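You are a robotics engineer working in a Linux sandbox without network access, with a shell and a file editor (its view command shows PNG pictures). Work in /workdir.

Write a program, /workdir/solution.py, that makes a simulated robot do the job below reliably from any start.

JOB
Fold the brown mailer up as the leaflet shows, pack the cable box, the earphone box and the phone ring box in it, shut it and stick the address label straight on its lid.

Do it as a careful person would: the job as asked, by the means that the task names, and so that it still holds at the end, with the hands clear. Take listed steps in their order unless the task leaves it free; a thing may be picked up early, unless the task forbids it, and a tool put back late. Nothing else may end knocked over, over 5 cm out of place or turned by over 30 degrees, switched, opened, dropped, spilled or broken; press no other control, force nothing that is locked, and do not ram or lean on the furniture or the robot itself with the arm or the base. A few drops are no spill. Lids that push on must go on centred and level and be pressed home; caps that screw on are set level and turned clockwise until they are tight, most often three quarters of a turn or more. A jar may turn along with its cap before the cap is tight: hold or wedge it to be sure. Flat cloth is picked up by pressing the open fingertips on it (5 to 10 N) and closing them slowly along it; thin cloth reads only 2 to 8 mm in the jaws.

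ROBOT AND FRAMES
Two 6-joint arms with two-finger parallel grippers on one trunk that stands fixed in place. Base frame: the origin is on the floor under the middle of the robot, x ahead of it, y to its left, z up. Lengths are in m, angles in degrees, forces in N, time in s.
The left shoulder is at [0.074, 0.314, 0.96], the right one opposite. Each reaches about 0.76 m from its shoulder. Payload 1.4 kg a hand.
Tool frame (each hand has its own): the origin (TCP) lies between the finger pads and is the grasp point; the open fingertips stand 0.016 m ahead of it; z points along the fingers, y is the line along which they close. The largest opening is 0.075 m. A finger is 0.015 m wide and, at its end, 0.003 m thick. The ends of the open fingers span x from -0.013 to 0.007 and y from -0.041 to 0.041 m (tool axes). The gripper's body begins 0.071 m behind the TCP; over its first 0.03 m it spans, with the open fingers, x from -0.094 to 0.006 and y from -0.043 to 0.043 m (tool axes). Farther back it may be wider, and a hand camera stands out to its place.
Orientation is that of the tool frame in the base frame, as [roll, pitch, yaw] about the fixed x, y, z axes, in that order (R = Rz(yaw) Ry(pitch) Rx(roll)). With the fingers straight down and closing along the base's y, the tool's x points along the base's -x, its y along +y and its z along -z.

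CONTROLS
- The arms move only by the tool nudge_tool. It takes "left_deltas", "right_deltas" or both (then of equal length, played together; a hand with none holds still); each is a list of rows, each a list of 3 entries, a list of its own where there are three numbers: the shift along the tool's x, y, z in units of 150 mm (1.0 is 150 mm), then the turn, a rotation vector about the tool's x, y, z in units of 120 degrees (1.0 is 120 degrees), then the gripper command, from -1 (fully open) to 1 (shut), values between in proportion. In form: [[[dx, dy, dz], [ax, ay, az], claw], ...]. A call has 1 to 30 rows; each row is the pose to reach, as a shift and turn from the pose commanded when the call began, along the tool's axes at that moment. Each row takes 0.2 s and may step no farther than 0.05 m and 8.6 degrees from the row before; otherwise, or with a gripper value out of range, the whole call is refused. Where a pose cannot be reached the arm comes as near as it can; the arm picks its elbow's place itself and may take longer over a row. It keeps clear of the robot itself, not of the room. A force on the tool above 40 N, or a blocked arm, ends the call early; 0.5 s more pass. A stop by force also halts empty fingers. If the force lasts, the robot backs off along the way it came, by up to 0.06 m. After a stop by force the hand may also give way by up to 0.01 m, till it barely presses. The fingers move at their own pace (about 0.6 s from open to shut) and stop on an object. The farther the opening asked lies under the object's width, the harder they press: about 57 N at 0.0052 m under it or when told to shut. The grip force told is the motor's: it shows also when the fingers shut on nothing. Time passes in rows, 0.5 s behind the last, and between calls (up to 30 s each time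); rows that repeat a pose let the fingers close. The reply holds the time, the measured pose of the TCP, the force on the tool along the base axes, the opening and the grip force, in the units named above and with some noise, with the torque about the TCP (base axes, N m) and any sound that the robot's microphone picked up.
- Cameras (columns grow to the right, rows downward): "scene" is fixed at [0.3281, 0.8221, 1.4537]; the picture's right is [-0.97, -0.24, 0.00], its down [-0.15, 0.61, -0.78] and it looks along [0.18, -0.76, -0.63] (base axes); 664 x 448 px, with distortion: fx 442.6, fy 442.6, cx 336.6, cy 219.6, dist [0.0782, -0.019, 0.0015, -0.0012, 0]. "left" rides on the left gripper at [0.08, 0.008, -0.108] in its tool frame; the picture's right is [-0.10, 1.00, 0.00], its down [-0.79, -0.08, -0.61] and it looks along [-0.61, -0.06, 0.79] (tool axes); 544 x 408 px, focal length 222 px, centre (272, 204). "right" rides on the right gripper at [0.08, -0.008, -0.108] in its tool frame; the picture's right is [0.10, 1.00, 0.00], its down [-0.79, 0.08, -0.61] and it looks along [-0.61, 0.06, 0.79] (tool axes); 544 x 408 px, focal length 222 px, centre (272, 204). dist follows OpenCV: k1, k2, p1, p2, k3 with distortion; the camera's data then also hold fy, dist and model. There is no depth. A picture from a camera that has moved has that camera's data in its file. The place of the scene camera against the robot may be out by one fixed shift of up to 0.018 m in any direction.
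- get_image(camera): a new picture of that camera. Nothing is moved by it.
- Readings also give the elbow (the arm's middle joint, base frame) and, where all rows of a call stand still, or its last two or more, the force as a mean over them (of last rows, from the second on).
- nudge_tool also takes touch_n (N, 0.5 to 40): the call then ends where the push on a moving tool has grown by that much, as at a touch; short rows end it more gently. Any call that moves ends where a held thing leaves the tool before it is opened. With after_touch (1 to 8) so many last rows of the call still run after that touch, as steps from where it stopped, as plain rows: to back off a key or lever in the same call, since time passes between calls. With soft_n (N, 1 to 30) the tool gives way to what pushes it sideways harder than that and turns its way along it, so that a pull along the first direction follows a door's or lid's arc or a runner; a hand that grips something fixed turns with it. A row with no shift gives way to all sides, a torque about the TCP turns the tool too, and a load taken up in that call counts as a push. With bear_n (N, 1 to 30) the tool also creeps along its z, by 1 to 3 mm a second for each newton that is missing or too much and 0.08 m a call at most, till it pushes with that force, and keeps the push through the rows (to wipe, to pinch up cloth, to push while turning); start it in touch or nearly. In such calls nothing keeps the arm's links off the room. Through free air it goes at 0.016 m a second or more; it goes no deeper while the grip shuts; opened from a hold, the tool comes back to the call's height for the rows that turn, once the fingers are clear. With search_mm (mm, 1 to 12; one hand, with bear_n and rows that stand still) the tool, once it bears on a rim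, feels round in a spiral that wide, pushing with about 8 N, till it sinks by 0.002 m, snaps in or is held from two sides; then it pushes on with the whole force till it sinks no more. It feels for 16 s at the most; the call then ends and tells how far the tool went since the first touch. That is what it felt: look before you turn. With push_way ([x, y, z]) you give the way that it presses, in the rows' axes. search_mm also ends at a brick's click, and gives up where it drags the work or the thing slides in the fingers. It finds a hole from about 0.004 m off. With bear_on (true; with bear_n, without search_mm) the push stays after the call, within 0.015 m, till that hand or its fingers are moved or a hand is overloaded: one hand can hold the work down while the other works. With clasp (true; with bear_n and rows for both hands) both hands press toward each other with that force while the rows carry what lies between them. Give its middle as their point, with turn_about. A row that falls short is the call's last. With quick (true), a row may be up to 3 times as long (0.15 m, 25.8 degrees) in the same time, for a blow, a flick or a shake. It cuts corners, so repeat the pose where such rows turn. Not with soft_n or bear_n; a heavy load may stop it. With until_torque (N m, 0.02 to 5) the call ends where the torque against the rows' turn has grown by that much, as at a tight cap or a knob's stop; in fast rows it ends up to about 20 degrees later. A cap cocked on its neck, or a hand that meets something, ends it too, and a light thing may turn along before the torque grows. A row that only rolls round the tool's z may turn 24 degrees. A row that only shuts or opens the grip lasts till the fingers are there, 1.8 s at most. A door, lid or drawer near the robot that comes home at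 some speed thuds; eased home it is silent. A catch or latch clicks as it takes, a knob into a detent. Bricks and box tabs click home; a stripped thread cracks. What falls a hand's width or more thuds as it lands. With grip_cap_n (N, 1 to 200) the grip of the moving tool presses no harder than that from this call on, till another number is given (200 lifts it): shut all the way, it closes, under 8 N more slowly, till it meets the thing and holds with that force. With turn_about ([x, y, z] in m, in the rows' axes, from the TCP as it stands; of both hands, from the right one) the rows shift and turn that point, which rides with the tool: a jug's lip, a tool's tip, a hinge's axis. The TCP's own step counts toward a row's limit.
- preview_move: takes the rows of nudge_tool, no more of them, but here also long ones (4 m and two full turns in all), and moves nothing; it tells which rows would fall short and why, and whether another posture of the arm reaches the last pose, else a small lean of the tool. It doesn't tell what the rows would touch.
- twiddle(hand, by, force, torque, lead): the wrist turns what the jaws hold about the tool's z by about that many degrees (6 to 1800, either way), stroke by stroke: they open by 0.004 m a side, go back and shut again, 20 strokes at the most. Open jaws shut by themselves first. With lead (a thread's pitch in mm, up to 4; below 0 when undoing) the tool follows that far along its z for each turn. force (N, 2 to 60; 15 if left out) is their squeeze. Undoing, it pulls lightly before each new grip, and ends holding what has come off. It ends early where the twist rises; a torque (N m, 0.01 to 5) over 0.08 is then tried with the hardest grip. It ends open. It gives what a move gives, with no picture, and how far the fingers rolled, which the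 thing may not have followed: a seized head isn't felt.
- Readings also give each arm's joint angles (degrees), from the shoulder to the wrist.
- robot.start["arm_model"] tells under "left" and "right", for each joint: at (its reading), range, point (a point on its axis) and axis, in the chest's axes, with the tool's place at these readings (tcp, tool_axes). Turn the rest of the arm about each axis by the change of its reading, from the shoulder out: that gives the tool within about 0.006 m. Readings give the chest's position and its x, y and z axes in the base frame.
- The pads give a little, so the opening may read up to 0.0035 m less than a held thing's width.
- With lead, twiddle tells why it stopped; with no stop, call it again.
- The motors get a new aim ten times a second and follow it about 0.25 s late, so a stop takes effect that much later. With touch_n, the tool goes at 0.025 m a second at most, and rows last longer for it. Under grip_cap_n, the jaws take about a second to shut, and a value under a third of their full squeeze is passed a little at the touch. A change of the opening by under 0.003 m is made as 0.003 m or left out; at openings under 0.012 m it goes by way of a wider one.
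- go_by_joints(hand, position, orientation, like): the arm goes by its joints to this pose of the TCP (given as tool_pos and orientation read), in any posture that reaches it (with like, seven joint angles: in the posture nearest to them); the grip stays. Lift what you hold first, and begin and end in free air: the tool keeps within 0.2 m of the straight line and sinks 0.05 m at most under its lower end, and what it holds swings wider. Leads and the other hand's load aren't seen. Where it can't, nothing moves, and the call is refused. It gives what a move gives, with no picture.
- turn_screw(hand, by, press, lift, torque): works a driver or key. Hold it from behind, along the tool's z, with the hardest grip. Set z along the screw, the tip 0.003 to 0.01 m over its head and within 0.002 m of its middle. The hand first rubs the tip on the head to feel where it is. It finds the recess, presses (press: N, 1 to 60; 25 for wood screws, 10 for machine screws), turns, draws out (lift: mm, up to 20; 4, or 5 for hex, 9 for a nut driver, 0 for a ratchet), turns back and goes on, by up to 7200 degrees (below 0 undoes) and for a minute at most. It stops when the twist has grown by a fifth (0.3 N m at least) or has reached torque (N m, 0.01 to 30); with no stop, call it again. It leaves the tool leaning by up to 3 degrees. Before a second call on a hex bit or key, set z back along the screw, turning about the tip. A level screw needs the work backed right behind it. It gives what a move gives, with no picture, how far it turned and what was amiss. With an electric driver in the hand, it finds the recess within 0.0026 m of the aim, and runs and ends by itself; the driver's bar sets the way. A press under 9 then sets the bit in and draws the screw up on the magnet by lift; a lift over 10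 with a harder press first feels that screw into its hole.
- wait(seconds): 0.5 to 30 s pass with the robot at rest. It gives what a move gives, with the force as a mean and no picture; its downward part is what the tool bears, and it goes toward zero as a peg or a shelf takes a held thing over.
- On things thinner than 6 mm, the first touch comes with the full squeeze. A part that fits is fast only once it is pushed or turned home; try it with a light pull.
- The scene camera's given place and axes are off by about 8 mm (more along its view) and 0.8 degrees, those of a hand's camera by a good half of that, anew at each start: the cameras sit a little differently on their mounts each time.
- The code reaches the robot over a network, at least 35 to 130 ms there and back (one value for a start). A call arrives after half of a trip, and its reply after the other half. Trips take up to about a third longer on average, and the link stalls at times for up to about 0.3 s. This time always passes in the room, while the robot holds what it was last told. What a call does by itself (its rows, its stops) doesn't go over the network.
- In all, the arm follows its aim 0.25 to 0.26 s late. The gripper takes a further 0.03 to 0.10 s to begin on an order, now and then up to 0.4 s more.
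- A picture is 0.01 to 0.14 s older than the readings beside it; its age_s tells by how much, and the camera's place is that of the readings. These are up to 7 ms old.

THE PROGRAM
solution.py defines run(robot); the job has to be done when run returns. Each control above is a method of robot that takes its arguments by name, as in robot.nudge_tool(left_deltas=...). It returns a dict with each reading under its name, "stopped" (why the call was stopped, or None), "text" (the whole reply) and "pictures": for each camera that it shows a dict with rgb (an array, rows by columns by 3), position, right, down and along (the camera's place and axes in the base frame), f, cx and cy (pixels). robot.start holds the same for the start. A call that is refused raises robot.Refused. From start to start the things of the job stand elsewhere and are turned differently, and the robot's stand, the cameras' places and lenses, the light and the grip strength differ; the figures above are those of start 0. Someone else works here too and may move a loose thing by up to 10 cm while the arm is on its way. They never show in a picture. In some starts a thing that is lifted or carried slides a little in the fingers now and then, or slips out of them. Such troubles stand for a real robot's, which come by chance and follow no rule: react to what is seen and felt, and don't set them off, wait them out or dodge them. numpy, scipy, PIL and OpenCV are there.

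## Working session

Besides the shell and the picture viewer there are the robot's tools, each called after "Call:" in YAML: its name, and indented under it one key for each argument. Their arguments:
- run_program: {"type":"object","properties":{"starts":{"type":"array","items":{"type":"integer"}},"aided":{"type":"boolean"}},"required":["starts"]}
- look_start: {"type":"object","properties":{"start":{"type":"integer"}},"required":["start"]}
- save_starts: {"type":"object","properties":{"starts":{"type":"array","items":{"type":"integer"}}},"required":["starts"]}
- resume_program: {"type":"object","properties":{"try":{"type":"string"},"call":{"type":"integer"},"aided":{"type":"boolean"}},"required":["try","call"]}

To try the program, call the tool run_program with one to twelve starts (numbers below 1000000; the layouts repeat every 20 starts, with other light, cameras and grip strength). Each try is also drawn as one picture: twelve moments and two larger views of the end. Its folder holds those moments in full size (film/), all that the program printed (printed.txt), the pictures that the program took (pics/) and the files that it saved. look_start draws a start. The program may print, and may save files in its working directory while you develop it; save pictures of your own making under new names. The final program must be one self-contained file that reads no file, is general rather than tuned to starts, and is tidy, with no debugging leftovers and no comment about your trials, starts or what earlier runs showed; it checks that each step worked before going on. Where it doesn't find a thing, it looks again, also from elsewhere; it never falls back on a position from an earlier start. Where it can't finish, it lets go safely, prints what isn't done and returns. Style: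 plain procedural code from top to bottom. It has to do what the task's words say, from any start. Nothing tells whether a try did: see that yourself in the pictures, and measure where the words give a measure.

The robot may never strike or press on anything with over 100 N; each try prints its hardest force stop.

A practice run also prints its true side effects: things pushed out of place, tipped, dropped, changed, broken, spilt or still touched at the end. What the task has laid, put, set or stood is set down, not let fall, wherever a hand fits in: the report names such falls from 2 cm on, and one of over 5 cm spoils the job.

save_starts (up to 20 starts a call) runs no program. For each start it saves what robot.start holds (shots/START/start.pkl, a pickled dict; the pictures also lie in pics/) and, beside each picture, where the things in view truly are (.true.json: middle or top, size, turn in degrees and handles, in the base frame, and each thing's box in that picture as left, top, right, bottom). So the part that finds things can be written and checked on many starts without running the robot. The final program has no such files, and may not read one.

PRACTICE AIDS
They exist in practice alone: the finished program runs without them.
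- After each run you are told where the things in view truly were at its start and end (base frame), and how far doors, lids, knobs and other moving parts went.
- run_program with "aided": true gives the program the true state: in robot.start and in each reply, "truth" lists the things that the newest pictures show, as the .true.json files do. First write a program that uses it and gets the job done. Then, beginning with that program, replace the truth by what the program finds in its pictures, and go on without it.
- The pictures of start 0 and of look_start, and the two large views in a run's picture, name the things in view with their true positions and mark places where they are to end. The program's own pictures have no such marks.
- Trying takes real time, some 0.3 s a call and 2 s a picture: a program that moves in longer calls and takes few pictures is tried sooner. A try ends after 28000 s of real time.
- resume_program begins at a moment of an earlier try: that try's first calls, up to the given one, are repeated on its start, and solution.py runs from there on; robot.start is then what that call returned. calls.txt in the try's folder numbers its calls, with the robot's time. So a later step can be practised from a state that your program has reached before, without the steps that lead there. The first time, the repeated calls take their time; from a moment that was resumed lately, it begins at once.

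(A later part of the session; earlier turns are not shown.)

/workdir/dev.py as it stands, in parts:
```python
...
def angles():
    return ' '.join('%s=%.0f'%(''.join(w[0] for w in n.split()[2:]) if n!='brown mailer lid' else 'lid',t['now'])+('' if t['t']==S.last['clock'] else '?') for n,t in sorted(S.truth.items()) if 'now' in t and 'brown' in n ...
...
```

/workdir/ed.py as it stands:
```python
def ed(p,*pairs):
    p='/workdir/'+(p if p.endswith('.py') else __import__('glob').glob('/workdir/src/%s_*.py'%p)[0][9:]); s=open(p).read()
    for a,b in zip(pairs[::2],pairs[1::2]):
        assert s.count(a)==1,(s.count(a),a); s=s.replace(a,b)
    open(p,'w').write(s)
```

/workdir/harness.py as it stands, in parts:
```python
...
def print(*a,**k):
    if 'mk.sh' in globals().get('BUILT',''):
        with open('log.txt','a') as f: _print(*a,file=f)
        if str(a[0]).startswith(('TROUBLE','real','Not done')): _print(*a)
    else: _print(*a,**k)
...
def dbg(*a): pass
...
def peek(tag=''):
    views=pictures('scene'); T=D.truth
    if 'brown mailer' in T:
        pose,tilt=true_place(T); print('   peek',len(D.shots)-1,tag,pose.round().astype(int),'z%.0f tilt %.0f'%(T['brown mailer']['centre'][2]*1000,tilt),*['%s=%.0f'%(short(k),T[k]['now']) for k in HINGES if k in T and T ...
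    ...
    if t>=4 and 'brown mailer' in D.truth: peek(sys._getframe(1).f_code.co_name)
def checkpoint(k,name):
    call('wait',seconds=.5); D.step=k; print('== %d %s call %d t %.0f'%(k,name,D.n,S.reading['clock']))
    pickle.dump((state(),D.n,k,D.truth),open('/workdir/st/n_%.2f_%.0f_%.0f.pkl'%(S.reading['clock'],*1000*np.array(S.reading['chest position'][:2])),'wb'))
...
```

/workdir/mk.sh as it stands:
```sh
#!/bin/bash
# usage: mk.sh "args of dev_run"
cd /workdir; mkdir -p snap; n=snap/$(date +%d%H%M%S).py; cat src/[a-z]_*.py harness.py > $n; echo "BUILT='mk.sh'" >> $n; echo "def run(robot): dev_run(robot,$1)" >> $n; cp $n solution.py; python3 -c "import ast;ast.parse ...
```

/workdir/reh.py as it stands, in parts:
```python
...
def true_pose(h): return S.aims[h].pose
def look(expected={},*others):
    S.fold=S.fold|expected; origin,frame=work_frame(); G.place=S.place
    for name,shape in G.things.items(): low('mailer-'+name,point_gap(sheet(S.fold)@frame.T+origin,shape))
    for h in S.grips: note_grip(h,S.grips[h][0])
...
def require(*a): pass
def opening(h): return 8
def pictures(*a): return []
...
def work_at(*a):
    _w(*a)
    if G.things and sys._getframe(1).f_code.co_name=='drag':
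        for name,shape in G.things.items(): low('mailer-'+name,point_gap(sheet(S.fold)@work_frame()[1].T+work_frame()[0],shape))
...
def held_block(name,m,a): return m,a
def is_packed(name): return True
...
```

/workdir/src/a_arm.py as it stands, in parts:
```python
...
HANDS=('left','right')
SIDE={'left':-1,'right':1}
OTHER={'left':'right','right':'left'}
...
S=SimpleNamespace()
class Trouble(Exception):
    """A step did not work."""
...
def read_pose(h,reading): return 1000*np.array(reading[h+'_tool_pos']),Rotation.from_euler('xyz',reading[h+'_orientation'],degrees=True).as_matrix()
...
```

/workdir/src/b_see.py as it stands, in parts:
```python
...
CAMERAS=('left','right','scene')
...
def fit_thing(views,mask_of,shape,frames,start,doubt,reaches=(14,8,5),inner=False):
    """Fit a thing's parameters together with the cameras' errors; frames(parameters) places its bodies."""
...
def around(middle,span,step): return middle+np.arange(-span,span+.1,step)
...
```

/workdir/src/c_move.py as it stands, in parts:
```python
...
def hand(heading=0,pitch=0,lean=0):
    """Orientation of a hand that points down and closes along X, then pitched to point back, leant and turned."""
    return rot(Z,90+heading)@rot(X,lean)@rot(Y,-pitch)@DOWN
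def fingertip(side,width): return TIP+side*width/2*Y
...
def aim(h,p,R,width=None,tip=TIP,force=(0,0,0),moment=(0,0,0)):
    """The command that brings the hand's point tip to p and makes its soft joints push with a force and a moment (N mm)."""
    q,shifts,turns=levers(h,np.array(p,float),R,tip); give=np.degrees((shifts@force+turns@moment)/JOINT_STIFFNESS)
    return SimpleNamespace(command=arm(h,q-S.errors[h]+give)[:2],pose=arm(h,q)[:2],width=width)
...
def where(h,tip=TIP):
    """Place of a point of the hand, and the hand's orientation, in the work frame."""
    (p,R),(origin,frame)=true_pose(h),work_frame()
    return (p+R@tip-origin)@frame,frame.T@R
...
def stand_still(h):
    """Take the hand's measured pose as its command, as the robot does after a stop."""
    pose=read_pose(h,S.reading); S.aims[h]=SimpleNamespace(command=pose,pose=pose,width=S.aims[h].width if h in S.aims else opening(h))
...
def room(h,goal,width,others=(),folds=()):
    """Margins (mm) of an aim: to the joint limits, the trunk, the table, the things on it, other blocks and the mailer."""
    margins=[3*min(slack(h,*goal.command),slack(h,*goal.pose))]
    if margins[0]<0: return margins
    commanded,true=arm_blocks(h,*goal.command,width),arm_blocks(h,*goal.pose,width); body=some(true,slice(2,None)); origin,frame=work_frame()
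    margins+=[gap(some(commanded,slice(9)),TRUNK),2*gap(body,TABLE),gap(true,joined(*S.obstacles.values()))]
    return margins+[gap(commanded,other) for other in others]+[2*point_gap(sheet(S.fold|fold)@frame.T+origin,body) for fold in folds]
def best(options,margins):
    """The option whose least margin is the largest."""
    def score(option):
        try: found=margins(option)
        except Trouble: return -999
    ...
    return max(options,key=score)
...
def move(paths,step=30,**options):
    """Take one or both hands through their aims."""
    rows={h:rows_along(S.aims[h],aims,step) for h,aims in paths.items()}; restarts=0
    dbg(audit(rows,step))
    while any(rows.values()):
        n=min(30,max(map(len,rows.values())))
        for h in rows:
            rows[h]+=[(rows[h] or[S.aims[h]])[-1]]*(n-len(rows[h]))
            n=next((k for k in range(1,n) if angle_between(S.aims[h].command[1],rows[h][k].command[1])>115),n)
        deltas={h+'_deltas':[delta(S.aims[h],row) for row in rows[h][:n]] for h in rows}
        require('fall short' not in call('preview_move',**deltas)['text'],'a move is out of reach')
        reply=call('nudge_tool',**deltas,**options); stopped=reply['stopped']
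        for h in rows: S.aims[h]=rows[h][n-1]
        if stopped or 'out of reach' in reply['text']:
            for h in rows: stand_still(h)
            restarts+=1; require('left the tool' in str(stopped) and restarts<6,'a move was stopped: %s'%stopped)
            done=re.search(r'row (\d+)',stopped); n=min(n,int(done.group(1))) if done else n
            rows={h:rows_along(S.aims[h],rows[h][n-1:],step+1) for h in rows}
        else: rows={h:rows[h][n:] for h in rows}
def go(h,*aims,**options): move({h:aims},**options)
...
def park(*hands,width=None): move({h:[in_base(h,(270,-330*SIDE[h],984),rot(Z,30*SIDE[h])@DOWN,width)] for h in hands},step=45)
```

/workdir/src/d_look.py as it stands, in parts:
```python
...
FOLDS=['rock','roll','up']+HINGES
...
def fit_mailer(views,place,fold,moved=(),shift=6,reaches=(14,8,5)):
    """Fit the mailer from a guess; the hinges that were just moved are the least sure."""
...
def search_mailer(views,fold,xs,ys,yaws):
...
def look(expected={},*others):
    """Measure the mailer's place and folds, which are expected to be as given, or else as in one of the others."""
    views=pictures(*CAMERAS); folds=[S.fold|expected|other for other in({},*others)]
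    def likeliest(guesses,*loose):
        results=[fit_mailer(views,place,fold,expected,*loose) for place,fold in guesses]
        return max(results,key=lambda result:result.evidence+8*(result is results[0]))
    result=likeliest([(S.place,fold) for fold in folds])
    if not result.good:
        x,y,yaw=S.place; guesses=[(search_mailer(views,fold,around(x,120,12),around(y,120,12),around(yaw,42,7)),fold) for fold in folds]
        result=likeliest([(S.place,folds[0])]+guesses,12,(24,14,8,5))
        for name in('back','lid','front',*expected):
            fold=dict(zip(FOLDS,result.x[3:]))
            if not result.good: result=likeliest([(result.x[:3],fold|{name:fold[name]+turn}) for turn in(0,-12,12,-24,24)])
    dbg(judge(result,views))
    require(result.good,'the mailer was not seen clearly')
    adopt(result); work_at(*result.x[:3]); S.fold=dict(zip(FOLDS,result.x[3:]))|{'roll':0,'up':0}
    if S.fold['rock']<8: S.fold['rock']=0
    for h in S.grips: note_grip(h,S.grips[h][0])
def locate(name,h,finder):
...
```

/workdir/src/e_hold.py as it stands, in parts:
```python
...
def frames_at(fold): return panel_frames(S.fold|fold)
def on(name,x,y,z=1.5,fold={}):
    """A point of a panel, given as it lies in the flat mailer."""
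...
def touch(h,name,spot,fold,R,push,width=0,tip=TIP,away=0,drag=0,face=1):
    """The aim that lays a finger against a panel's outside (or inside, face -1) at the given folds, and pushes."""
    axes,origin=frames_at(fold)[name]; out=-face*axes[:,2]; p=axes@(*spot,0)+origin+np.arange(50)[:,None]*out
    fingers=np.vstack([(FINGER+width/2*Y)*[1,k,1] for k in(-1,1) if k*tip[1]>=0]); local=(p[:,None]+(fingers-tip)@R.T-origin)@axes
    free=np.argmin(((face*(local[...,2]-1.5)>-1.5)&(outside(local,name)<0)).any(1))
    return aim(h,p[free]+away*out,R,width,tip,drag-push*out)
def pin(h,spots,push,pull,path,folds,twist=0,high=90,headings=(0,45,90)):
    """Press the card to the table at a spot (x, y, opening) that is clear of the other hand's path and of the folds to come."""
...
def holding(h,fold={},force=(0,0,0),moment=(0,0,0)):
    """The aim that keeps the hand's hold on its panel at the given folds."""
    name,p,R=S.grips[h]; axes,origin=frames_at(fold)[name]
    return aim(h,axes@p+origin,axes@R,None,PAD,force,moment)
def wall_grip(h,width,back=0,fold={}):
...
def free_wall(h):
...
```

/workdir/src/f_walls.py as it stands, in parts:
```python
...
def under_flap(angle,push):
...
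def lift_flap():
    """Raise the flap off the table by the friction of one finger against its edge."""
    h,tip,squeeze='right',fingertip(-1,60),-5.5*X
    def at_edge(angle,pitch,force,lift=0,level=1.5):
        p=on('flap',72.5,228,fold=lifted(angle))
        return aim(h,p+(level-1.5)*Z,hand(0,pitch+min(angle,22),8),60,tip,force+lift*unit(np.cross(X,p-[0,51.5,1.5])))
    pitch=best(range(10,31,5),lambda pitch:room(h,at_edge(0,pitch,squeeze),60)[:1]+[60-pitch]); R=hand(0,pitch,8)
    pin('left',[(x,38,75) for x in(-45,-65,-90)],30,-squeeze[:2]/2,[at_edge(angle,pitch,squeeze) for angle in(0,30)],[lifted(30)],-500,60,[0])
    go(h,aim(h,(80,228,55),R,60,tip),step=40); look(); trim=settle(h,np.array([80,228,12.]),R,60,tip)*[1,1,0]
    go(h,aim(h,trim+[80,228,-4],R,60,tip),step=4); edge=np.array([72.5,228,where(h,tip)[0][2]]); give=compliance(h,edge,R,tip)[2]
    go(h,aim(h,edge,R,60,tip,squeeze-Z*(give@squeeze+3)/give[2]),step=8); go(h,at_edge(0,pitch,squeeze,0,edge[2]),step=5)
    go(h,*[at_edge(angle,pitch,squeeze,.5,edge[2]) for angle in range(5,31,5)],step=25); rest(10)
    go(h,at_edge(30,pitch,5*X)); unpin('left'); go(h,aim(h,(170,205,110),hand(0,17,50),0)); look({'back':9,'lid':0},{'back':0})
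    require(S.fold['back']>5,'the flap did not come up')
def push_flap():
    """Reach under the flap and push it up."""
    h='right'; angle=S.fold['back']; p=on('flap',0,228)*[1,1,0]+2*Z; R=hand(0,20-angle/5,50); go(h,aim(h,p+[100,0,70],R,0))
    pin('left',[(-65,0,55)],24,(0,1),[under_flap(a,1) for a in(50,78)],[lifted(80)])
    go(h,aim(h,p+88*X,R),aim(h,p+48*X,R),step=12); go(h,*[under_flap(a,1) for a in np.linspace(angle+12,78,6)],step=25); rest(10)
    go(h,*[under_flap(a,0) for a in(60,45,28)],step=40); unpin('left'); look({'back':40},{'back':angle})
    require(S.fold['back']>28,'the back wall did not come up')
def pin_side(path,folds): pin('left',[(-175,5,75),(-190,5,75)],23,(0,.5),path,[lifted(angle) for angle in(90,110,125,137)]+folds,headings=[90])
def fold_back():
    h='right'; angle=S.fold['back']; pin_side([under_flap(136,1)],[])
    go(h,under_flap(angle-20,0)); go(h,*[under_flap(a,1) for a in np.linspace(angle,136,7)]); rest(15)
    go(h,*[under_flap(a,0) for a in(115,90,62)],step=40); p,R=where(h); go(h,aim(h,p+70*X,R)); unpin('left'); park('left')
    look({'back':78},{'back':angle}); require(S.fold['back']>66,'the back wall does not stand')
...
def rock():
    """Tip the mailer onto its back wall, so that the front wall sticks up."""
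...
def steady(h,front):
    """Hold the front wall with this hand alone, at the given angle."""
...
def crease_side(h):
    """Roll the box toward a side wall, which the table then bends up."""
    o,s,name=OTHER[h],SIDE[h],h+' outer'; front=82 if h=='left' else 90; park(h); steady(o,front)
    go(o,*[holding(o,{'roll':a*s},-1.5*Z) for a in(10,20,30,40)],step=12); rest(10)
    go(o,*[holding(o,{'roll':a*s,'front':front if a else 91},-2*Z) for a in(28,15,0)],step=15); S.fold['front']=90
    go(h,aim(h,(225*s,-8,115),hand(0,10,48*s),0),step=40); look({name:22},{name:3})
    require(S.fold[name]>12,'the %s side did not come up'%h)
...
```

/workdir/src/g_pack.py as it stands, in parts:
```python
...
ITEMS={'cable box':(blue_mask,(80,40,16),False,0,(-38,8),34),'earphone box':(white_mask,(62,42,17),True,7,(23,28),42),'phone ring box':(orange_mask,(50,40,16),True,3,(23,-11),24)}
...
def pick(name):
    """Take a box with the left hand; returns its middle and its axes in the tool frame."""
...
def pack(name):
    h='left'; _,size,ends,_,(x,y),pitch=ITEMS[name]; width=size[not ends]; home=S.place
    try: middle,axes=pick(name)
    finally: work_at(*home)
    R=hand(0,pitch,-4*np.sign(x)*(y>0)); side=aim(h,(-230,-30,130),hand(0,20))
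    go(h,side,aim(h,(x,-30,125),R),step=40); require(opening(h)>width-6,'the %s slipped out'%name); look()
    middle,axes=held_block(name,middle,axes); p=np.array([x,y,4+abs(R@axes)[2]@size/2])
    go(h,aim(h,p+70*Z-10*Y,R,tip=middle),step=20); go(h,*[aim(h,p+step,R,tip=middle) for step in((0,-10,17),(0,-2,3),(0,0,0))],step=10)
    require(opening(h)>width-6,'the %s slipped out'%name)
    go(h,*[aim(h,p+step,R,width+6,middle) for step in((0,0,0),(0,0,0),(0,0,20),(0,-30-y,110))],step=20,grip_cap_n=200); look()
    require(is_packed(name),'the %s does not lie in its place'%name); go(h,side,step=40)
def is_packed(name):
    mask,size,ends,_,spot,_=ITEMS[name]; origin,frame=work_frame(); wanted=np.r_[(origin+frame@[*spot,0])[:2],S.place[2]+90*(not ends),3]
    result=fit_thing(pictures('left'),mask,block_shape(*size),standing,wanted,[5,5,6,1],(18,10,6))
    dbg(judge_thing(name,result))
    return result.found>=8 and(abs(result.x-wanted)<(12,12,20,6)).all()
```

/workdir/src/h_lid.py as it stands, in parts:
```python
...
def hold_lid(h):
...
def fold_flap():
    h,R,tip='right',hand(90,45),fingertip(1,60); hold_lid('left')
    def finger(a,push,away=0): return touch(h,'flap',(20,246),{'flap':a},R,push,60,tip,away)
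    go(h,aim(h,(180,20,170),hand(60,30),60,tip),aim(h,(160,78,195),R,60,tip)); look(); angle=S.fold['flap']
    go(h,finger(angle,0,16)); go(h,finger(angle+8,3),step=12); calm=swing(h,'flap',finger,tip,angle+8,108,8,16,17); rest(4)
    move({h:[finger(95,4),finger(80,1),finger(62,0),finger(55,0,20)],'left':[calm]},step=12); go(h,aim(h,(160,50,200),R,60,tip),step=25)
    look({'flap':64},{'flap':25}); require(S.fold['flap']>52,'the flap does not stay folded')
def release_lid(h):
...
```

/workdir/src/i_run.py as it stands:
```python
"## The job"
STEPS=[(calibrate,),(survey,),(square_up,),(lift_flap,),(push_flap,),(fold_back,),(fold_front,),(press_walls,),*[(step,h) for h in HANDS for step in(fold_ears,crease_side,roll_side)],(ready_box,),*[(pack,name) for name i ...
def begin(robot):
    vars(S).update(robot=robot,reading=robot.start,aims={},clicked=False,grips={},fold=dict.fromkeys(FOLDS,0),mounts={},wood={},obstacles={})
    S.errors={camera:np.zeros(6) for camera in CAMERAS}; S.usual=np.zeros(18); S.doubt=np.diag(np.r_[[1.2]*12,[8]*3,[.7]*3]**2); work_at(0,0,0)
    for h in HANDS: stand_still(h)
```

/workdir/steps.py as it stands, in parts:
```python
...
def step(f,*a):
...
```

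```bash
cd /workdir; cat ed.py; cat > /tmp/e1.py <<'EOF'
from ed import ed
ed('d','''def look(expected={},*others):
    """Measure the mailer's place and folds, which are expected to be as given, or else as in one of the others."""
''','''def look(expected={},*others,lost=False):
    """Measure the mailer's place and folds, which are expected to be as given, or else as in one of the others.

    Where that does not fit, or a step was broken off, the hinges that were worked on are tried at all angles.
    """
''','''    result=likeliest([(S.place,fold) for fold in folds])
    if not result.good:
        x,y,yaw=S.place; guesses=[(search_mailer(views,fold,around(x,120,12),around(y,120,12),around(yaw,42,7)),fold) for fold in folds]
        result=likeliest([(S.place,folds[0])]+guesses,12,(24,14,8,5))
        for name in('back','lid','front',*expected):
            fold=dict(zip(FOLDS,result.x[3:]))
            if not result.good: result=likeliest([(result.x[:3],fold|{name:fold[name]+turn}) for turn in(0,-12,12,-24,24)])
''','''    def varied(result,name,angles):
        place,fold=result.x[:3],dict(zip(FOLDS,result.x[3:]))
        return likeliest([(place,fold)]+[(place,fold|{name:angle}) for angle in angles])
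    result=likeliest([(S.place,fold) for fold in folds])
    if lost or not result.good:
        x,y,yaw=S.place; guesses=[(search_mailer(views,fold,around(x,120,12),around(y,120,12),around(yaw,42,7)),fold) for fold in folds]
        result=likeliest([(S.place,folds[0])]+guesses,12,(24,14,8,5))
        for name in FOLDS:
            if name in S.stirred and(lost or not result.good): result=varied(result,name,range(0,121,15))
        for name in('back','lid','front'):
            if not result.good: result=varied(result,name,result.x[3+FOLDS.index(name)]+np.array([-24,-12,12,24]))
''','''    if S.fold['rock']<8: S.fold['rock']=0
''','''    S.stirred=set()
    if S.fold['rock']<8: S.fold['rock']=0
''','''def look(expected={},*others,lost''','''def look(expected={},*others,lost''',
'''    views=pictures(*CAMERAS); folds=[S.fold|expected|other for other in({},*others)]
''','''    views=pictures(*CAMERAS); folds=[S.fold|expected|other for other in({},*others)]; S.stirred|=set(expected)
''','''fit_mailer(views,place,fold,expected,*loose)''','''fit_mailer(views,place,fold,S.stirred if lost else expected,*loose)''')
ed('e','''    axes,origin=frames_at(fold)[name]; out=-face''','''    S.stirred|=set(fold); axes,origin=frames_at(fold)[name]; out=-face''',
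'''    name,p,R=S.grips[h]; axes,origin=frames_at(fold)[name]
''','''    S.stirred|=set(fold)-{'up','roll'}; name,p,R=S.grips[h]; axes,origin=frames_at(fold)[name]
''')
ed('c','''            for h in rows: stand_still(h)
''','''            for h in HANDS:
                if h in rows or h+' hand' in str(stopped): stand_still(h)
''')
ed('f','''    h,tip,squeeze='right',fingertip(-1,60),-5.5*X
''','''    h,tip,squeeze='right',fingertip(-1,60),-5.5*X
    if S.fold['back']>5: return
''','''    h='right'; angle=S.fold['back']; p=on('flap',0,228)*[1,1,0]+2*Z;''','''    if S.fold['back']>28: return
    lift_flap(); h='right'; angle=S.fold['back']; p=on('flap',0,228)*[1,1,0]+2*Z;''',
'''    pin('left',[(-65,0,55)],24,''','''    pin('left',[(-65,0,55)],22,''',
'''for a in(60,45,28)],step=40)''','''for a in(60,45,28)],step=22)''',
'''    h='right'; angle=S.fold['back']; pin_side([under_flap(136,1)],[])
''','''    if S.fold['back']>66: return
    h='right'; angle=S.fold['back']; pin_side([under_flap(136,1)],[])
''','''for a in(115,90,62)],step=40)''','''for a in(115,90,62)],step=25)''',
'''    h='right'
    if S.fold['rock']<55: rock()
''','''    h='right'
    if S.fold['front']>35 and not S.fold['rock']: return
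    if S.fold['rock']<55: rock()
''','''    o,s,name=OTHER[h],SIDE[h],h+' outer'; front=82 if h=='left' else 90; park(h); steady(o,front)
''','''    o,s,name=OTHER[h],SIDE[h],h+' outer'; front=82 if h=='left' else 90
    if S.fold[name]>12: return
    park(h); steady(o,front)
''')
ed('g','''    try: middle,axes=pick(name)
    finally: work_at(*home)
''','''    if not S.load or opening(h)<width-6:
        S.load=None
        if name in S.tried and is_packed(name): return
        S.tried.add(name)
        try: S.load=pick(name)
        finally: work_at(*home)
''','''    middle,axes=held_block(name,middle,axes); p=''','''    middle,axes=held_block(name,*S.load); p=''',
'''    require(opening(h)>width-6,'the %s slipped out'%name)
    go(h,*[aim(h,p+step,R,width+6''','''    require(opening(h)>width-6,'the %s slipped out'%name); S.load=None
    go(h,*[aim(h,p+step,R,width+6''',
'''fit_thing(pictures('left'),mask''','''fit_thing(pictures('left','scene'),mask''')
ed('h','''    h,R,tip='right',hand(90,45),fingertip(1,60); hold_lid('left')
''','''    h,R,tip='right',hand(90,45),fingertip(1,60); hold_lid('left')
''')
open('/workdir/src/i_run.py','w').write('''"## The job"
STEPS=[(calibrate,),(survey,),(square_up,),(lift_flap,),(push_flap,),(fold_back,),(fold_front,),(press_walls,),*[(step,h) for h in HANDS for step in(fold_ears,crease_side,roll_side)],(ready_box,),*[(pack,name) for name in ITEMS],(fold_flap,),(fold_wing,'right'),(fold_wing,'left'),(shut_lid,),(stick_label,)]
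def begin(robot):
    vars(S).update(robot=robot,reading=robot.start,aims={},clicked=False,grips={},load=None,tried=set(),stirred=set(),fold=dict.fromkeys(FOLDS,0),mounts={},wood={},obstacles={})
    S.errors={camera:np.zeros(6) for camera in CAMERAS}; S.usual=np.zeros(18); S.doubt=np.diag(np.r_[[1.2]*12,[8]*3,[.7]*3]**2); work_at(0,0,0)
    for h in HANDS: stand_still(h)
def back_away(h):
    """Draw a hand back along its fingers and up; a box in the left hand stays in it."""
    p,R=where(h); width=S.aims[h].width if opening(h)<1 or h=='left' and S.load else min(opening(h)+14,75)
    def path(way): return [aim(h,p+step,R,width) for step in(0*Z,0*Z,-way*R[:,2],-way*R[:,2]+max(150-p[2]+way*R[2,2],0)*Z)]
    go(h,*path(best((60,40,20,0),lambda way:[min(room(h,goal,width)[:2]) for goal in path(way)]+[5+way/10])),step=20)
def withdraw():
    """Let go of the mailer and take both hands away from it."""
    for h in HANDS[::-1]:
        try:
            if h not in S.grips: back_away(h)
            elif S.grips[h][0]=='front': free_wall(h); back_away(h)
            else: release_lid(h)
        except Trouble as trouble: print('The %s hand did not get clear: %s.'%(h,trouble))
    park(*HANDS)
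    dbg(print('   sync',*[(S.aims[h].command[0]-read_pose(h,S.reading)[0]).round() for h in HANDS]))
def attempt(step,*arguments):
    """Do a step; where it does not work, stand back, see how things are and try again."""
    for tries in range(1,4):
        try:
            if tries>1:
                withdraw()
                if S.place.any(): look(lost=True)
            return step(*arguments)
        except Trouble as trouble:
            print('%s, try %d: %s.'%(step.__name__,tries,trouble))
            dbg(snag(trouble))
    raise Trouble('%s did not work'%step.__name__)
''')
ed('harness.py','''def checkpoint(''','''def snag(e): print('   snag',['%s:%d'%(f.name,f.lineno) for f in traceback.extract_tb(e.__traceback__)][1:5]); peek('snag')
def checkpoint(''')
EOF
python3 /tmp/e1.py && ./mk.sh 99,True && cat reh.py | head -60; grep -h "stop" runs/086_start10/log.txt runs/086_start14/log.txt; grep -n "force" runs/086_start10/calls.txt | head -3
```

```text
def ed(p,*pairs):
    p='/workdir/'+(p if p.endswith('.py') else __import__('glob').glob('/workdir/src/%s_*.py'%p)[0][9:]); s=open(p).read()
    for a,b in zip(pairs[::2],pairs[1::2]):
        assert s.count(a)==1,(s.count(a),a); s=s.replace(a,b)
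    open(p,'w').write(s)
import sys,glob,pickle,time,traceback
def dbg(*a): pass
for _f in sorted(glob.glob('/workdir/src/[a-z]_*.py')): exec(compile(open(_f).read(),_f,'exec'))
np.set_printoptions(precision=0,suppress=True,linewidth=200)
O=pickle.load(open('/workdir/obst.pkl','rb')); M={}; G=SimpleNamespace(k=0,things=None,verbose=False,item=None)
def low(key,v):
    f=sys._getframe(2)
    while f.f_code.co_name in('go','park','settle','move'): f=f.f_back
    if v<M.get(key,(99,))[0] and (key[:4],f.f_code.co_name) not in(('card','press_back'),('card','roll_side'),('card','fold_back')): M[key]=(v,f.f_code.co_name,f.f_lineno)
def move(paths,step=30,**options):
    rows={h:rows_along(S.aims[h],aims,step) for h,aims in paths.items()}; n=max(map(len,rows.values())); origin,frame=work_frame()
    card=sheet(S.fold)@frame.T+origin; athome=G.home(); G.rows+=n+3
    for i in sorted({*range(0,n,2),n-1}):
        at={h:rows[h][min(i,len(rows[h])-1)] if h in rows else S.aims[h] for h in HANDS}; sl={h:min(slack(h,*at[h].command),slack(h,*at[h].pose)) for h in HANDS}
        for h in rows: low('slack '+h[0],slack(h,*at[h].command))
        if min(sl.values())<-50: continue
        C={h:arm_blocks(h,*at[h].command,at[h].width) for h in HANDS}; low('hands',gap(C['left'],C['right']))
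        for h in rows:
            T=arm_blocks(h,*at[h].pose,at[h].width); low('trunk '+h[0],gap(some(C[h],slice(9)),TRUNK)); low('table '+h[0],gap(some(T,slice(2,None)),TABLE))
            for name,shape in G.things.items():
                if not((name=='tray' and G.step=='pack') or (name=='feeder' and G.step=='stick_label')): low(name+' '+h[0],gap(T,shape))
            if athome and step>=25 and 0<i<n-2 and h not in S.grips: low('card '+h[0],point_gap(card,some(T,slice(1,None))))
    S.aims|={h:rows[h][-1] for h in rows}
def true_pose(h): return S.aims[h].pose
def look(expected={},*others):
    S.fold=S.fold|expected; origin,frame=work_frame(); G.place=S.place
    for name,shape in G.things.items(): low('mailer-'+name,point_gap(sheet(S.fold)@frame.T+origin,shape))
    for h in S.grips: note_grip(h,S.grips[h][0])
def rest(t): G.rows+=5*t
def require(*a): pass
def opening(h): return 8
def pictures(*a): return []
def adopt(r): pass
_w=work_at
def work_at(*a):
    _w(*a)
    if G.things and sys._getframe(1).f_code.co_name=='drag':
        for name,shape in G.things.items(): low('mailer-'+name,point_gap(sheet(S.fold)@work_frame()[1].T+work_frame()[0],shape))
def judge_thing(*a): pass
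def truth(name): return SimpleNamespace(x=O[G.k].get({'label':'address label'}.get(name,name),O[G.k]['tray']*[1,1,1,0]+[0,0,0,4]).copy(),good=True)
def locate(name,h,finder): G.item=name; park(h); return truth(name)
def find_block(*a): return truth(G.item)
def held_block(name,m,a): return m,a
def is_packed(name): return True
LIMIT=dict(slack=4,hands=8,trunk=6,table=4,feeder=8,tray=6,leaflet=8,card=3,mailer=4)
def rehearse(k,first=0,last=99,show=True):
    G.k=k; G.rows=0; begin(SimpleNamespace(start=pickle.load(open('/workdir/shots/%d/start.pkl'%k,'rb')))); G.things={}; G.home=lambda:abs(S.place-G.place).max()<1; G.place=np.zeros(3); G.step=''
    work_at(*O[k]['brown mailer'][:3]); park(*HANDS,width=75); survey(); G.things=S.obstacles; out=[]
    for i,(step,*a) in enumerate(STEPS):
        if i<2 or i>last: continue
        M.clear(); G.step=step.__name__
        try: step(*a)
        except Trouble as e: out.append('%s TROUBLE %s %s'%(step.__name__,e,[f.name for f in traceback.extract_tb(e.__traceback__)][1:3])); break
        bad=['%s %.0f@%s:%d'%(key,*v) for key,v in M.items() if v[0]<LIMIT[key.replace('-',' ').split()[0]]]
        if i>=first and(bad or G.verbose): out.append('%s%s %s: %s'%(step.__name__,''.join(x[:2] for x in a),S.place.round().astype(int),', '.join(bad)))
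    if show: print(k,'t=%.0f'%(G.rows/5),'\n   '.join(out),flush=True)
if __name__=='__main__':
    G.verbose='v' in sys.argv
    a,b=map(int,sys.argv[1].split('-'))
    for k in sys.argv[2:]:
   stop stopped in row 3 (left hand): the force on the tool passed its limit a
TROUBLE 4 a move was stopped: stopped in row 3 (left hand): the force on the tool passed its limit at 40 N (the readings are from after the stop); the commanded pose is now the measured one ['push_flap', 'go', 'move', 'require']
   stop stopped in row 2 (left hand): the force on the tool passed its limit a
TROUBLE 4 a move was stopped: stopped in row 2 (left hand): the force on the tool passed its limit at 40 N (the readings are from after the stop); the commanded pose is now the measured one ['push_flap', 'go', 'move', 'require']
```

```bash
cd /workdir; time python3 reh.py 0-99 10 2>&1 | tail -5; python3 -m pyflakes solution.py 2>&1 | head
```

```text
10 t=666 
python3.13: No module named pyflakes
real	0m20.778s
user	0m18.816s
sys	0m2.023s
```

Call:
run_program:
  starts: [0,3,10,14]
  aided: true

```text
start 0: the program ran to its end; ended at 665 s after 645 calls; force stops 0; side effects: none; picture: runs/088_start0/film.png
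truly, at the start (base frame, m): brown mailer middle [0.441, 0.009, 0.751], turned -123.0 degrees; cable box middle [0.463, 0.318, 0.762], turned 149.0 degrees; brown mailer inside top [0.445, 0.007, 0.753], turned -123.0 degrees; earphone box middle [0.507, 0.383, 0.762], turned 141.0 degrees; phone ring box middle [0.55, 0.448, 0.762], turned 152.0 degrees; address label middle [0.511, -0.315, 0.825], turned -90.0 degrees; brown mailer right front ear middle [0.317, -0.038, 0.751], turned to -0.0 degrees (shut 90.0, open 0.0); brown mailer right outer wall middle [0.378, -0.09, 0.751], turned to -0.0 degrees (shut 90.0, open 0.0); brown mailer right wall top middle [0.36, -0.117, 0.751], turned to -0.0 degrees (shut 90.0, open 0.0); brown mailer right inner wall middle [0.343, -0.143, 0.751], turned to 0.0 degrees (shut 90.0, open 0.0); brown mailer front wall middle [0.374, 0.052, 0.751], turned to 0.0 degrees (shut 90.0, open 0.0); brown mailer right back ear middle [0.45, -0.124, 0.751], turned to 0.0 degrees (shut 90.0, open 0.0); brown mailer back wall middle [0.509, -0.035, 0.751], turned to -0.0 degrees (shut 90.0, open 0.0); brown mailer left front ear middle [0.433, 0.142, 0.751], turned to -0.0 degrees (shut 90.0, open 0.0); brown mailer left outer wall middle [0.505, 0.108, 0.751], turned to -0.0 degrees (shut 90.0, open 0.0); brown mailer right lid wing middle [0.522, -0.16, 0.751], turned to 0.0 degrees (shut 90.0, open 0.0)
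truly, at the end (base frame, m): brown mailer middle [0.391, 0.051, 0.751], turned -91.0 degrees; cable box middle [0.397, 0.091, 0.761], turned 179.0 degrees; brown mailer inside top [0.395, 0.051, 0.753], turned -91.0 degrees; earphone box middle [0.419, 0.029, 0.761], turned 89.0 degrees; phone ring box middle [0.55, 0.448, 0.762], turned 152.0 degrees; address label middle [0.511, -0.315, 0.825], turned -90.0 degrees; picking tray middle [0.507, 0.383, 0.757], turned 146.0 degrees; left drawer of the table middle [0.498, 0.31, 0.655], slid to 0.0 (shut 0.0, open 0.31); square parcel middle [0.816, 0.362, 0.77], turned -96.0 degrees; small flat parcel middle [0.799, 0.549, 0.761], turned -109.0 degrees; brown mailer left lid wing middle [0.444, 0.148, 0.86], turned to -0.0 degrees (shut 90.0, open 0.0); thin stick parcel middle [0.862, 0.42, 0.766], turned -20.0 degrees; brown mailer left outer wall middle [0.393, 0.139, 0.781], turned to 89.6 degrees (shut 90.0, open 0.0); long flat parcel middle [0.859, 0.536, 0.814], turned -56.0 degrees; brown mailer left wall top middle [0.393, 0.136, 0.81], turned to 79.4 degrees (shut 90.0, open 0.0); brown mailer left inner wall middle [0.393, 0.132, 0.783], turned to 99.8 degrees (shut 90.0, open 0.0)
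truly, parts that move: brown mailer right front ear turns from 90 (shut) to 0 (open) degrees: -0 at the start, -1.5 to 118.6 on the way, 63.9 at the end; brown mailer right outer wall turns from 90 (shut) to 0 (open) degrees: -0 at the start, -0 to 90.5 on the way, 7.3 at the end; brown mailer right wall top turns from 90 (shut) to 0 (open) degrees: -0 at the start, -0 to 162.3 on the way, 88.6 at the end; brown mailer right inner wall turns from 90 (shut) to 0 (open) degrees: 0 at the start, -28 to 82.4 on the way, 5 at the end; brown mailer front wall turns from 90 (shut) to 0 (open) degrees: 0 at the start, 0 to 103.2 on the way, 89.8 at the end; brown mailer right back ear turns from 90 (shut) to 0 (open) degrees: 0 at the start, -77.5 to 172 on the way, 89.6 at the end; brown mailer back wall turns from 90 (shut) to 0 (open) degrees: -0 at the start, -0 to 162.2 on the way, 90.7 at the end; brown mailer left front ear turns from 90 (shut) to 0 (open) degrees: -0 at the start, -0 to 152.8 on the way, 89.4 at the end
TROUBLE 17 pack did not work ['attempt']
real 1560 s, began 09:08:00

start 3: the program ran to its end; ended at 67 s after 136 calls; force stops 0; side effects: none; picture: runs/088_start3/film.png
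truly, at the start (base frame, m): brown mailer middle [0.43, -0.072, 0.751], turned -104.0 degrees; cable box middle [0.527, 0.238, 0.762], turned -113.0 degrees; brown mailer inside top [0.434, -0.073, 0.753], turned -104.0 degrees; earphone box middle [0.457, 0.272, 0.762], turned -121.0 degrees; phone ring box middle [0.387, 0.306, 0.762], turned -110.0 degrees; address label middle [0.512, -0.431, 0.825], turned -89.0 degrees; picking tray middle [0.457, 0.272, 0.757], turned -116.0 degrees; brown mailer left front ear middle [0.378, 0.051, 0.751], turned to -0.0 degrees (shut 90.0, open 0.0); brown mailer left inner wall middle [0.472, 0.105, 0.751], turned to -0.0 degrees (shut 90.0, open 0.0); brown mailer left wall top middle [0.465, 0.074, 0.751], turned to -0.0 degrees (shut 90.0, open 0.0); brown mailer left outer wall middle [0.458, 0.043, 0.751], turned to -0.0 degrees (shut 90.0, open 0.0); brown mailer right inner wall middle [0.387, -0.248, 0.751], turned to -0.0 degrees (shut 90.0, open 0.0); brown mailer front wall middle [0.352, -0.053, 0.751], turned to 0.0 degrees (shut 90.0, open 0.0); brown mailer left back ear middle [0.532, 0.014, 0.751], turned to 0.0 degrees (shut 90.0, open 0.0); brown mailer right wall top middle [0.395, -0.217, 0.751], turned to -0.0 degrees (shut 90.0, open 0.0); label feeder middle [0.556, -0.43, 0.787], turned -89.0 degrees
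truly, at the end (base frame, m): brown mailer middle [0.43, -0.072, 0.751], turned -104.0 degrees; cable box middle [0.527, 0.238, 0.762], turned -113.0 degrees; brown mailer inside top [0.434, -0.073, 0.753], turned -104.0 degrees; earphone box middle [0.457, 0.272, 0.762], turned -121.0 degrees; phone ring box middle [0.387, 0.306, 0.762], turned -110.0 degrees; address label middle [0.512, -0.431, 0.825], turned -89.0 degrees; brown mailer right front ear middle [0.328, -0.158, 0.751], turned to -0.0 degrees (shut 90.0, open 0.0); brown mailer front wall middle [0.352, -0.053, 0.751], turned to 0.0 degrees (shut 90.0, open 0.0); brown mailer right outer wall middle [0.402, -0.186, 0.751], turned to -0.0 degrees (shut 90.0, open 0.0); brown mailer right wall top middle [0.395, -0.217, 0.751], turned to -0.0 degrees (shut 90.0, open 0.0); brown mailer right inner wall middle [0.387, -0.248, 0.751], turned to -0.0 degrees (shut 90.0, open 0.0); brown mailer right back ear middle [0.482, -0.195, 0.751], turned to 0.0 degrees (shut 90.0, open 0.0); brown mailer left front ear middle [0.378, 0.051, 0.751], turned to -0.0 degrees (shut 90.0, open 0.0); brown mailer back wall middle [0.508, -0.091, 0.751], turned to -0.0 degrees (shut 90.0, open 0.0); picking tray middle [0.457, 0.272, 0.757], turned -116.0 degrees; brown mailer left outer wall middle [0.458, 0.043, 0.751], turned to -0.0 degrees (shut 90.0, open 0.0)
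truly, parts that move: brown mailer left front ear turns from 90 (shut) to 0 (open) degrees: -0 at the start, -0 to -0 on the way, -0 at the end; brown mailer left inner wall turns from 90 (shut) to 0 (open) degrees: -0 at the start, -0 to -0 on the way, -0 at the end; brown mailer left wall top turns from 90 (shut) to 0 (open) degrees: -0 at the start, -0 to -0 on the way, -0 at the end; brown mailer left outer wall turns from 90 (shut) to 0 (open) degrees: -0 at the start, -0 to -0 on the way, -0 at the end; brown mailer right inner wall turns from 90 (shut) to 0 (open) degrees: -0 at the start, -0 to -0 on the way, -0 at the end; brown mailer front wall turns from 90 (shut) to 0 (open) degrees: 0 at the start, 0 to 0 on the way, 0 at the end; brown mailer left back ear turns from 90 (shut) to 0 (open) degrees: 0 at the start, 0 to 0 on the way, 0 at the end; brown mailer right wall top turns from 90 (shut) to 0 (open) degrees: -0 at the start, -0 to -0 on the way, -0 at the end
TROUBLE 1 survey did not work ['attempt']
real 101 s, began 09:08:01

start 10: the program ran to its end; ended at 740 s after 710 calls; force stops 0; side effects: none; picture: runs/088_start10/film.png
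truly, at the start (base frame, m): brown mailer middle [0.42, -0.037, 0.751], turned -96.0 degrees; cable box middle [0.519, 0.364, 0.762], turned 41.0 degrees; brown mailer inside top [0.424, -0.037, 0.753], turned -96.0 degrees; earphone box middle [0.568, 0.303, 0.762], turned 33.0 degrees; phone ring box middle [0.616, 0.242, 0.762], turned 44.0 degrees; address label middle [0.511, -0.415, 0.825], turned -90.0 degrees; brown mailer right front ear middle [0.33, -0.135, 0.751], turned to -0.0 degrees (shut 90.0, open 0.0); brown mailer front wall middle [0.34, -0.028, 0.751], turned to 0.0 degrees (shut 90.0, open 0.0); brown mailer right outer wall middle [0.407, -0.153, 0.751], turned to -0.0 degrees (shut 90.0, open 0.0); brown mailer right wall top middle [0.404, -0.185, 0.751], turned to -0.0 degrees (shut 90.0, open 0.0); brown mailer right inner wall middle [0.4, -0.217, 0.751], turned to -0.0 degrees (shut 90.0, open 0.0); brown mailer left front ear middle [0.353, 0.079, 0.751], turned to -0.0 degrees (shut 90.0, open 0.0); brown mailer right back ear middle [0.487, -0.152, 0.751], turned to 0.0 degrees (shut 90.0, open 0.0); brown mailer back wall middle [0.5, -0.045, 0.751], turned to -0.0 degrees (shut 90.0, open 0.0); brown mailer left outer wall middle [0.433, 0.08, 0.751], turned to -0.0 degrees (shut 90.0, open 0.0); brown mailer left wall top middle [0.436, 0.112, 0.751], turned to -0.0 degrees (shut 90.0, open 0.0)
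truly, at the end (base frame, m): brown mailer middle [0.382, 0.035, 0.751], turned -89.0 degrees; cable box middle [0.39, 0.071, 0.761], turned 1.0 degrees; brown mailer inside top [0.386, 0.035, 0.753], turned -89.0 degrees; earphone box middle [0.41, 0.011, 0.761], turned 89.0 degrees; phone ring box middle [0.616, 0.242, 0.762], turned 44.0 degrees; address label middle [0.511, -0.415, 0.825], turned -90.0 degrees; picking tray middle [0.568, 0.303, 0.757], turned 38.0 degrees; left drawer of the table middle [0.498, 0.21, 0.655], slid to 0.0 (shut 0.0, open 0.31); square parcel middle [0.816, 0.255, 0.77], turned -96.0 degrees; brown mailer left lid wing middle [0.432, 0.134, 0.86], turned to 0.0 degrees (shut 90.0, open 0.0); thin stick parcel middle [0.862, 0.313, 0.766], turned -20.0 degrees; brown mailer left outer wall middle [0.38, 0.124, 0.781], turned to 89.5 degrees (shut 90.0, open 0.0); brown mailer left wall top middle [0.38, 0.121, 0.81], turned to 88.3 degrees (shut 90.0, open 0.0); brown mailer left inner wall middle [0.381, 0.117, 0.782], turned to 91.0 degrees (shut 90.0, open 0.0); small flat parcel middle [0.798, 0.442, 0.761], turned -109.0 degrees; brown mailer back wall middle [0.433, 0.036, 0.781], turned to 90.5 degrees (shut 90.0, open 0.0)
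truly, parts that move: brown mailer right front ear turns from 90 (shut) to 0 (open) degrees: -0 at the start, -1.3 to 158.7 on the way, 89.4 at the end; brown mailer front wall turns from 90 (shut) to 0 (open) degrees: 0 at the start, -0.4 to 96.9 on the way, 89.7 at the end; brown mailer right outer wall turns from 90 (shut) to 0 (open) degrees: -0 at the start, -0 to 90.4 on the way, 89.5 at the end; brown mailer right wall top turns from 90 (shut) to 0 (open) degrees: -0 at the start, -0 to 93.9 on the way, 85.5 at the end; brown mailer right inner wall turns from 90 (shut) to 0 (open) degrees: -0 at the start, -0.1 to 112 on the way, 93.8 at the end; brown mailer left front ear turns from 90 (shut) to 0 (open) degrees: -0 at the start, -0 to 159.1 on the way, 89.4 at the end; brown mailer right back ear turns from 90 (shut) to 0 (open) degrees: 0 at the start, -77.8 to 172 on the way, 89.5 at the end; brown mailer back wall turns from 90 (shut) to 0 (open) degrees: -0 at the start, -0 to 162.3 on the way, 90.5 at the end
TROUBLE 17 pack did not work ['attempt']
real 1593 s, began 09:07:59

start 14: the program ran to its end; ended at 613 s after 621 calls; force stops 0; side effects: none; picture: runs/088_start14/film.png
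truly, at the start (base frame, m): brown mailer middle [0.242, -0.047, 0.751], turned -73.0 degrees; cable box middle [0.473, 0.324, 0.762], turned -73.0 degrees; brown mailer inside top [0.246, -0.046, 0.753], turned -73.0 degrees; earphone box middle [0.397, 0.305, 0.762], turned -81.0 degrees; phone ring box middle [0.321, 0.286, 0.762], turned -70.0 degrees; address label middle [0.361, -0.365, 0.825], turned -90.0 degrees; brown mailer back wall middle [0.319, -0.024, 0.751], turned to -0.0 degrees (shut 90.0, open 0.0); brown mailer front wall middle [0.165, -0.07, 0.751], turned to 0.0 degrees (shut 90.0, open 0.0); brown mailer right back ear middle [0.349, -0.127, 0.751], turned to 0.0 degrees (shut 90.0, open 0.0); brown mailer right outer wall middle [0.276, -0.159, 0.751], turned to -0.0 degrees (shut 90.0, open 0.0); brown mailer left back ear middle [0.287, 0.079, 0.751], turned to 0.0 degrees (shut 90.0, open 0.0); brown mailer left outer wall middle [0.208, 0.066, 0.751], turned to -0.0 degrees (shut 90.0, open 0.0); brown mailer lid middle [0.395, -0.001, 0.751], turned to -0.0 degrees (shut 90.0, open 0.0); brown mailer right wall top middle [0.285, -0.19, 0.751], turned to -0.0 degrees (shut 90.0, open 0.0); brown mailer right front ear middle [0.197, -0.173, 0.751], turned to -0.0 degrees (shut 90.0, open 0.0); brown mailer left front ear middle [0.136, 0.033, 0.751], turned to -0.0 degrees (shut 90.0, open 0.0)
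truly, at the end (base frame, m): brown mailer middle [0.404, 0.024, 0.751], turned -92.0 degrees; cable box middle [0.408, 0.063, 0.761], turned -2.0 degrees; brown mailer inside top [0.408, 0.024, 0.753], turned -92.0 degrees; earphone box middle [0.397, 0.305, 0.762], turned -81.0 degrees; phone ring box middle [0.321, 0.286, 0.762], turned -70.0 degrees; address label middle [0.361, -0.365, 0.825], turned -90.0 degrees; picking tray middle [0.397, 0.305, 0.757], turned -76.0 degrees; brown mailer left outer wall middle [0.406, 0.113, 0.781], turned to 89.6 degrees (shut 90.0, open 0.0); brown mailer left wall top middle [0.406, 0.109, 0.81], turned to 82.5 degrees (shut 90.0, open 0.0); brown mailer left inner wall middle [0.406, 0.106, 0.782], turned to 96.7 degrees (shut 90.0, open 0.0); brown mailer left lid wing middle [0.459, 0.121, 0.86], turned to 0.1 degrees (shut 90.0, open 0.0); label feeder middle [0.405, -0.365, 0.787], turned -90.0 degrees; brown mailer front wall middle [0.352, 0.026, 0.78], turned to 89.4 degrees (shut 90.0, open 0.0); brown mailer back wall middle [0.455, 0.023, 0.781], turned to 89.9 degrees (shut 90.0, open 0.0); square parcel middle [0.666, 0.305, 0.77], turned -96.0 degrees; brown mailer lid middle [0.456, 0.023, 0.859], turned to -0.9 degrees (shut 90.0, open 0.0)
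truly, parts that move: brown mailer back wall turns from 90 (shut) to 0 (open) degrees: -0 at the start, -0 to 162.2 on the way, 89.9 at the end; brown mailer front wall turns from 90 (shut) to 0 (open) degrees: 0 at the start, 0 to 97.7 on the way, 89.4 at the end; brown mailer right back ear turns from 90 (shut) to 0 (open) degrees: 0 at the start, -77.5 to 172 on the way, 89.4 at the end; brown mailer right outer wall turns from 90 (shut) to 0 (open) degrees: -0 at the start, -0 to 90.3 on the way, 89.5 at the end; brown mailer left back ear turns from 90 (shut) to 0 (open) degrees: 0 at the start, -77.5 to 172 on the way, 89.5 at the end; brown mailer left outer wall turns from 90 (shut) to 0 (open) degrees: -0 at the start, -1 to 90.3 on the way, 89.6 at the end; brown mailer lid turns from 90 (shut) to 0 (open) degrees: -0 at the start, -3.3 to 11.6 on the way, -0.9 at the end; brown mailer right wall top turns from 90 (shut) to 0 (open) degrees: -0 at the start, -0 to 98.5 on the way, 85 at the end
TROUBLE 16 pack did not work ['attempt']
real 1419 s, began 09:08:00
```

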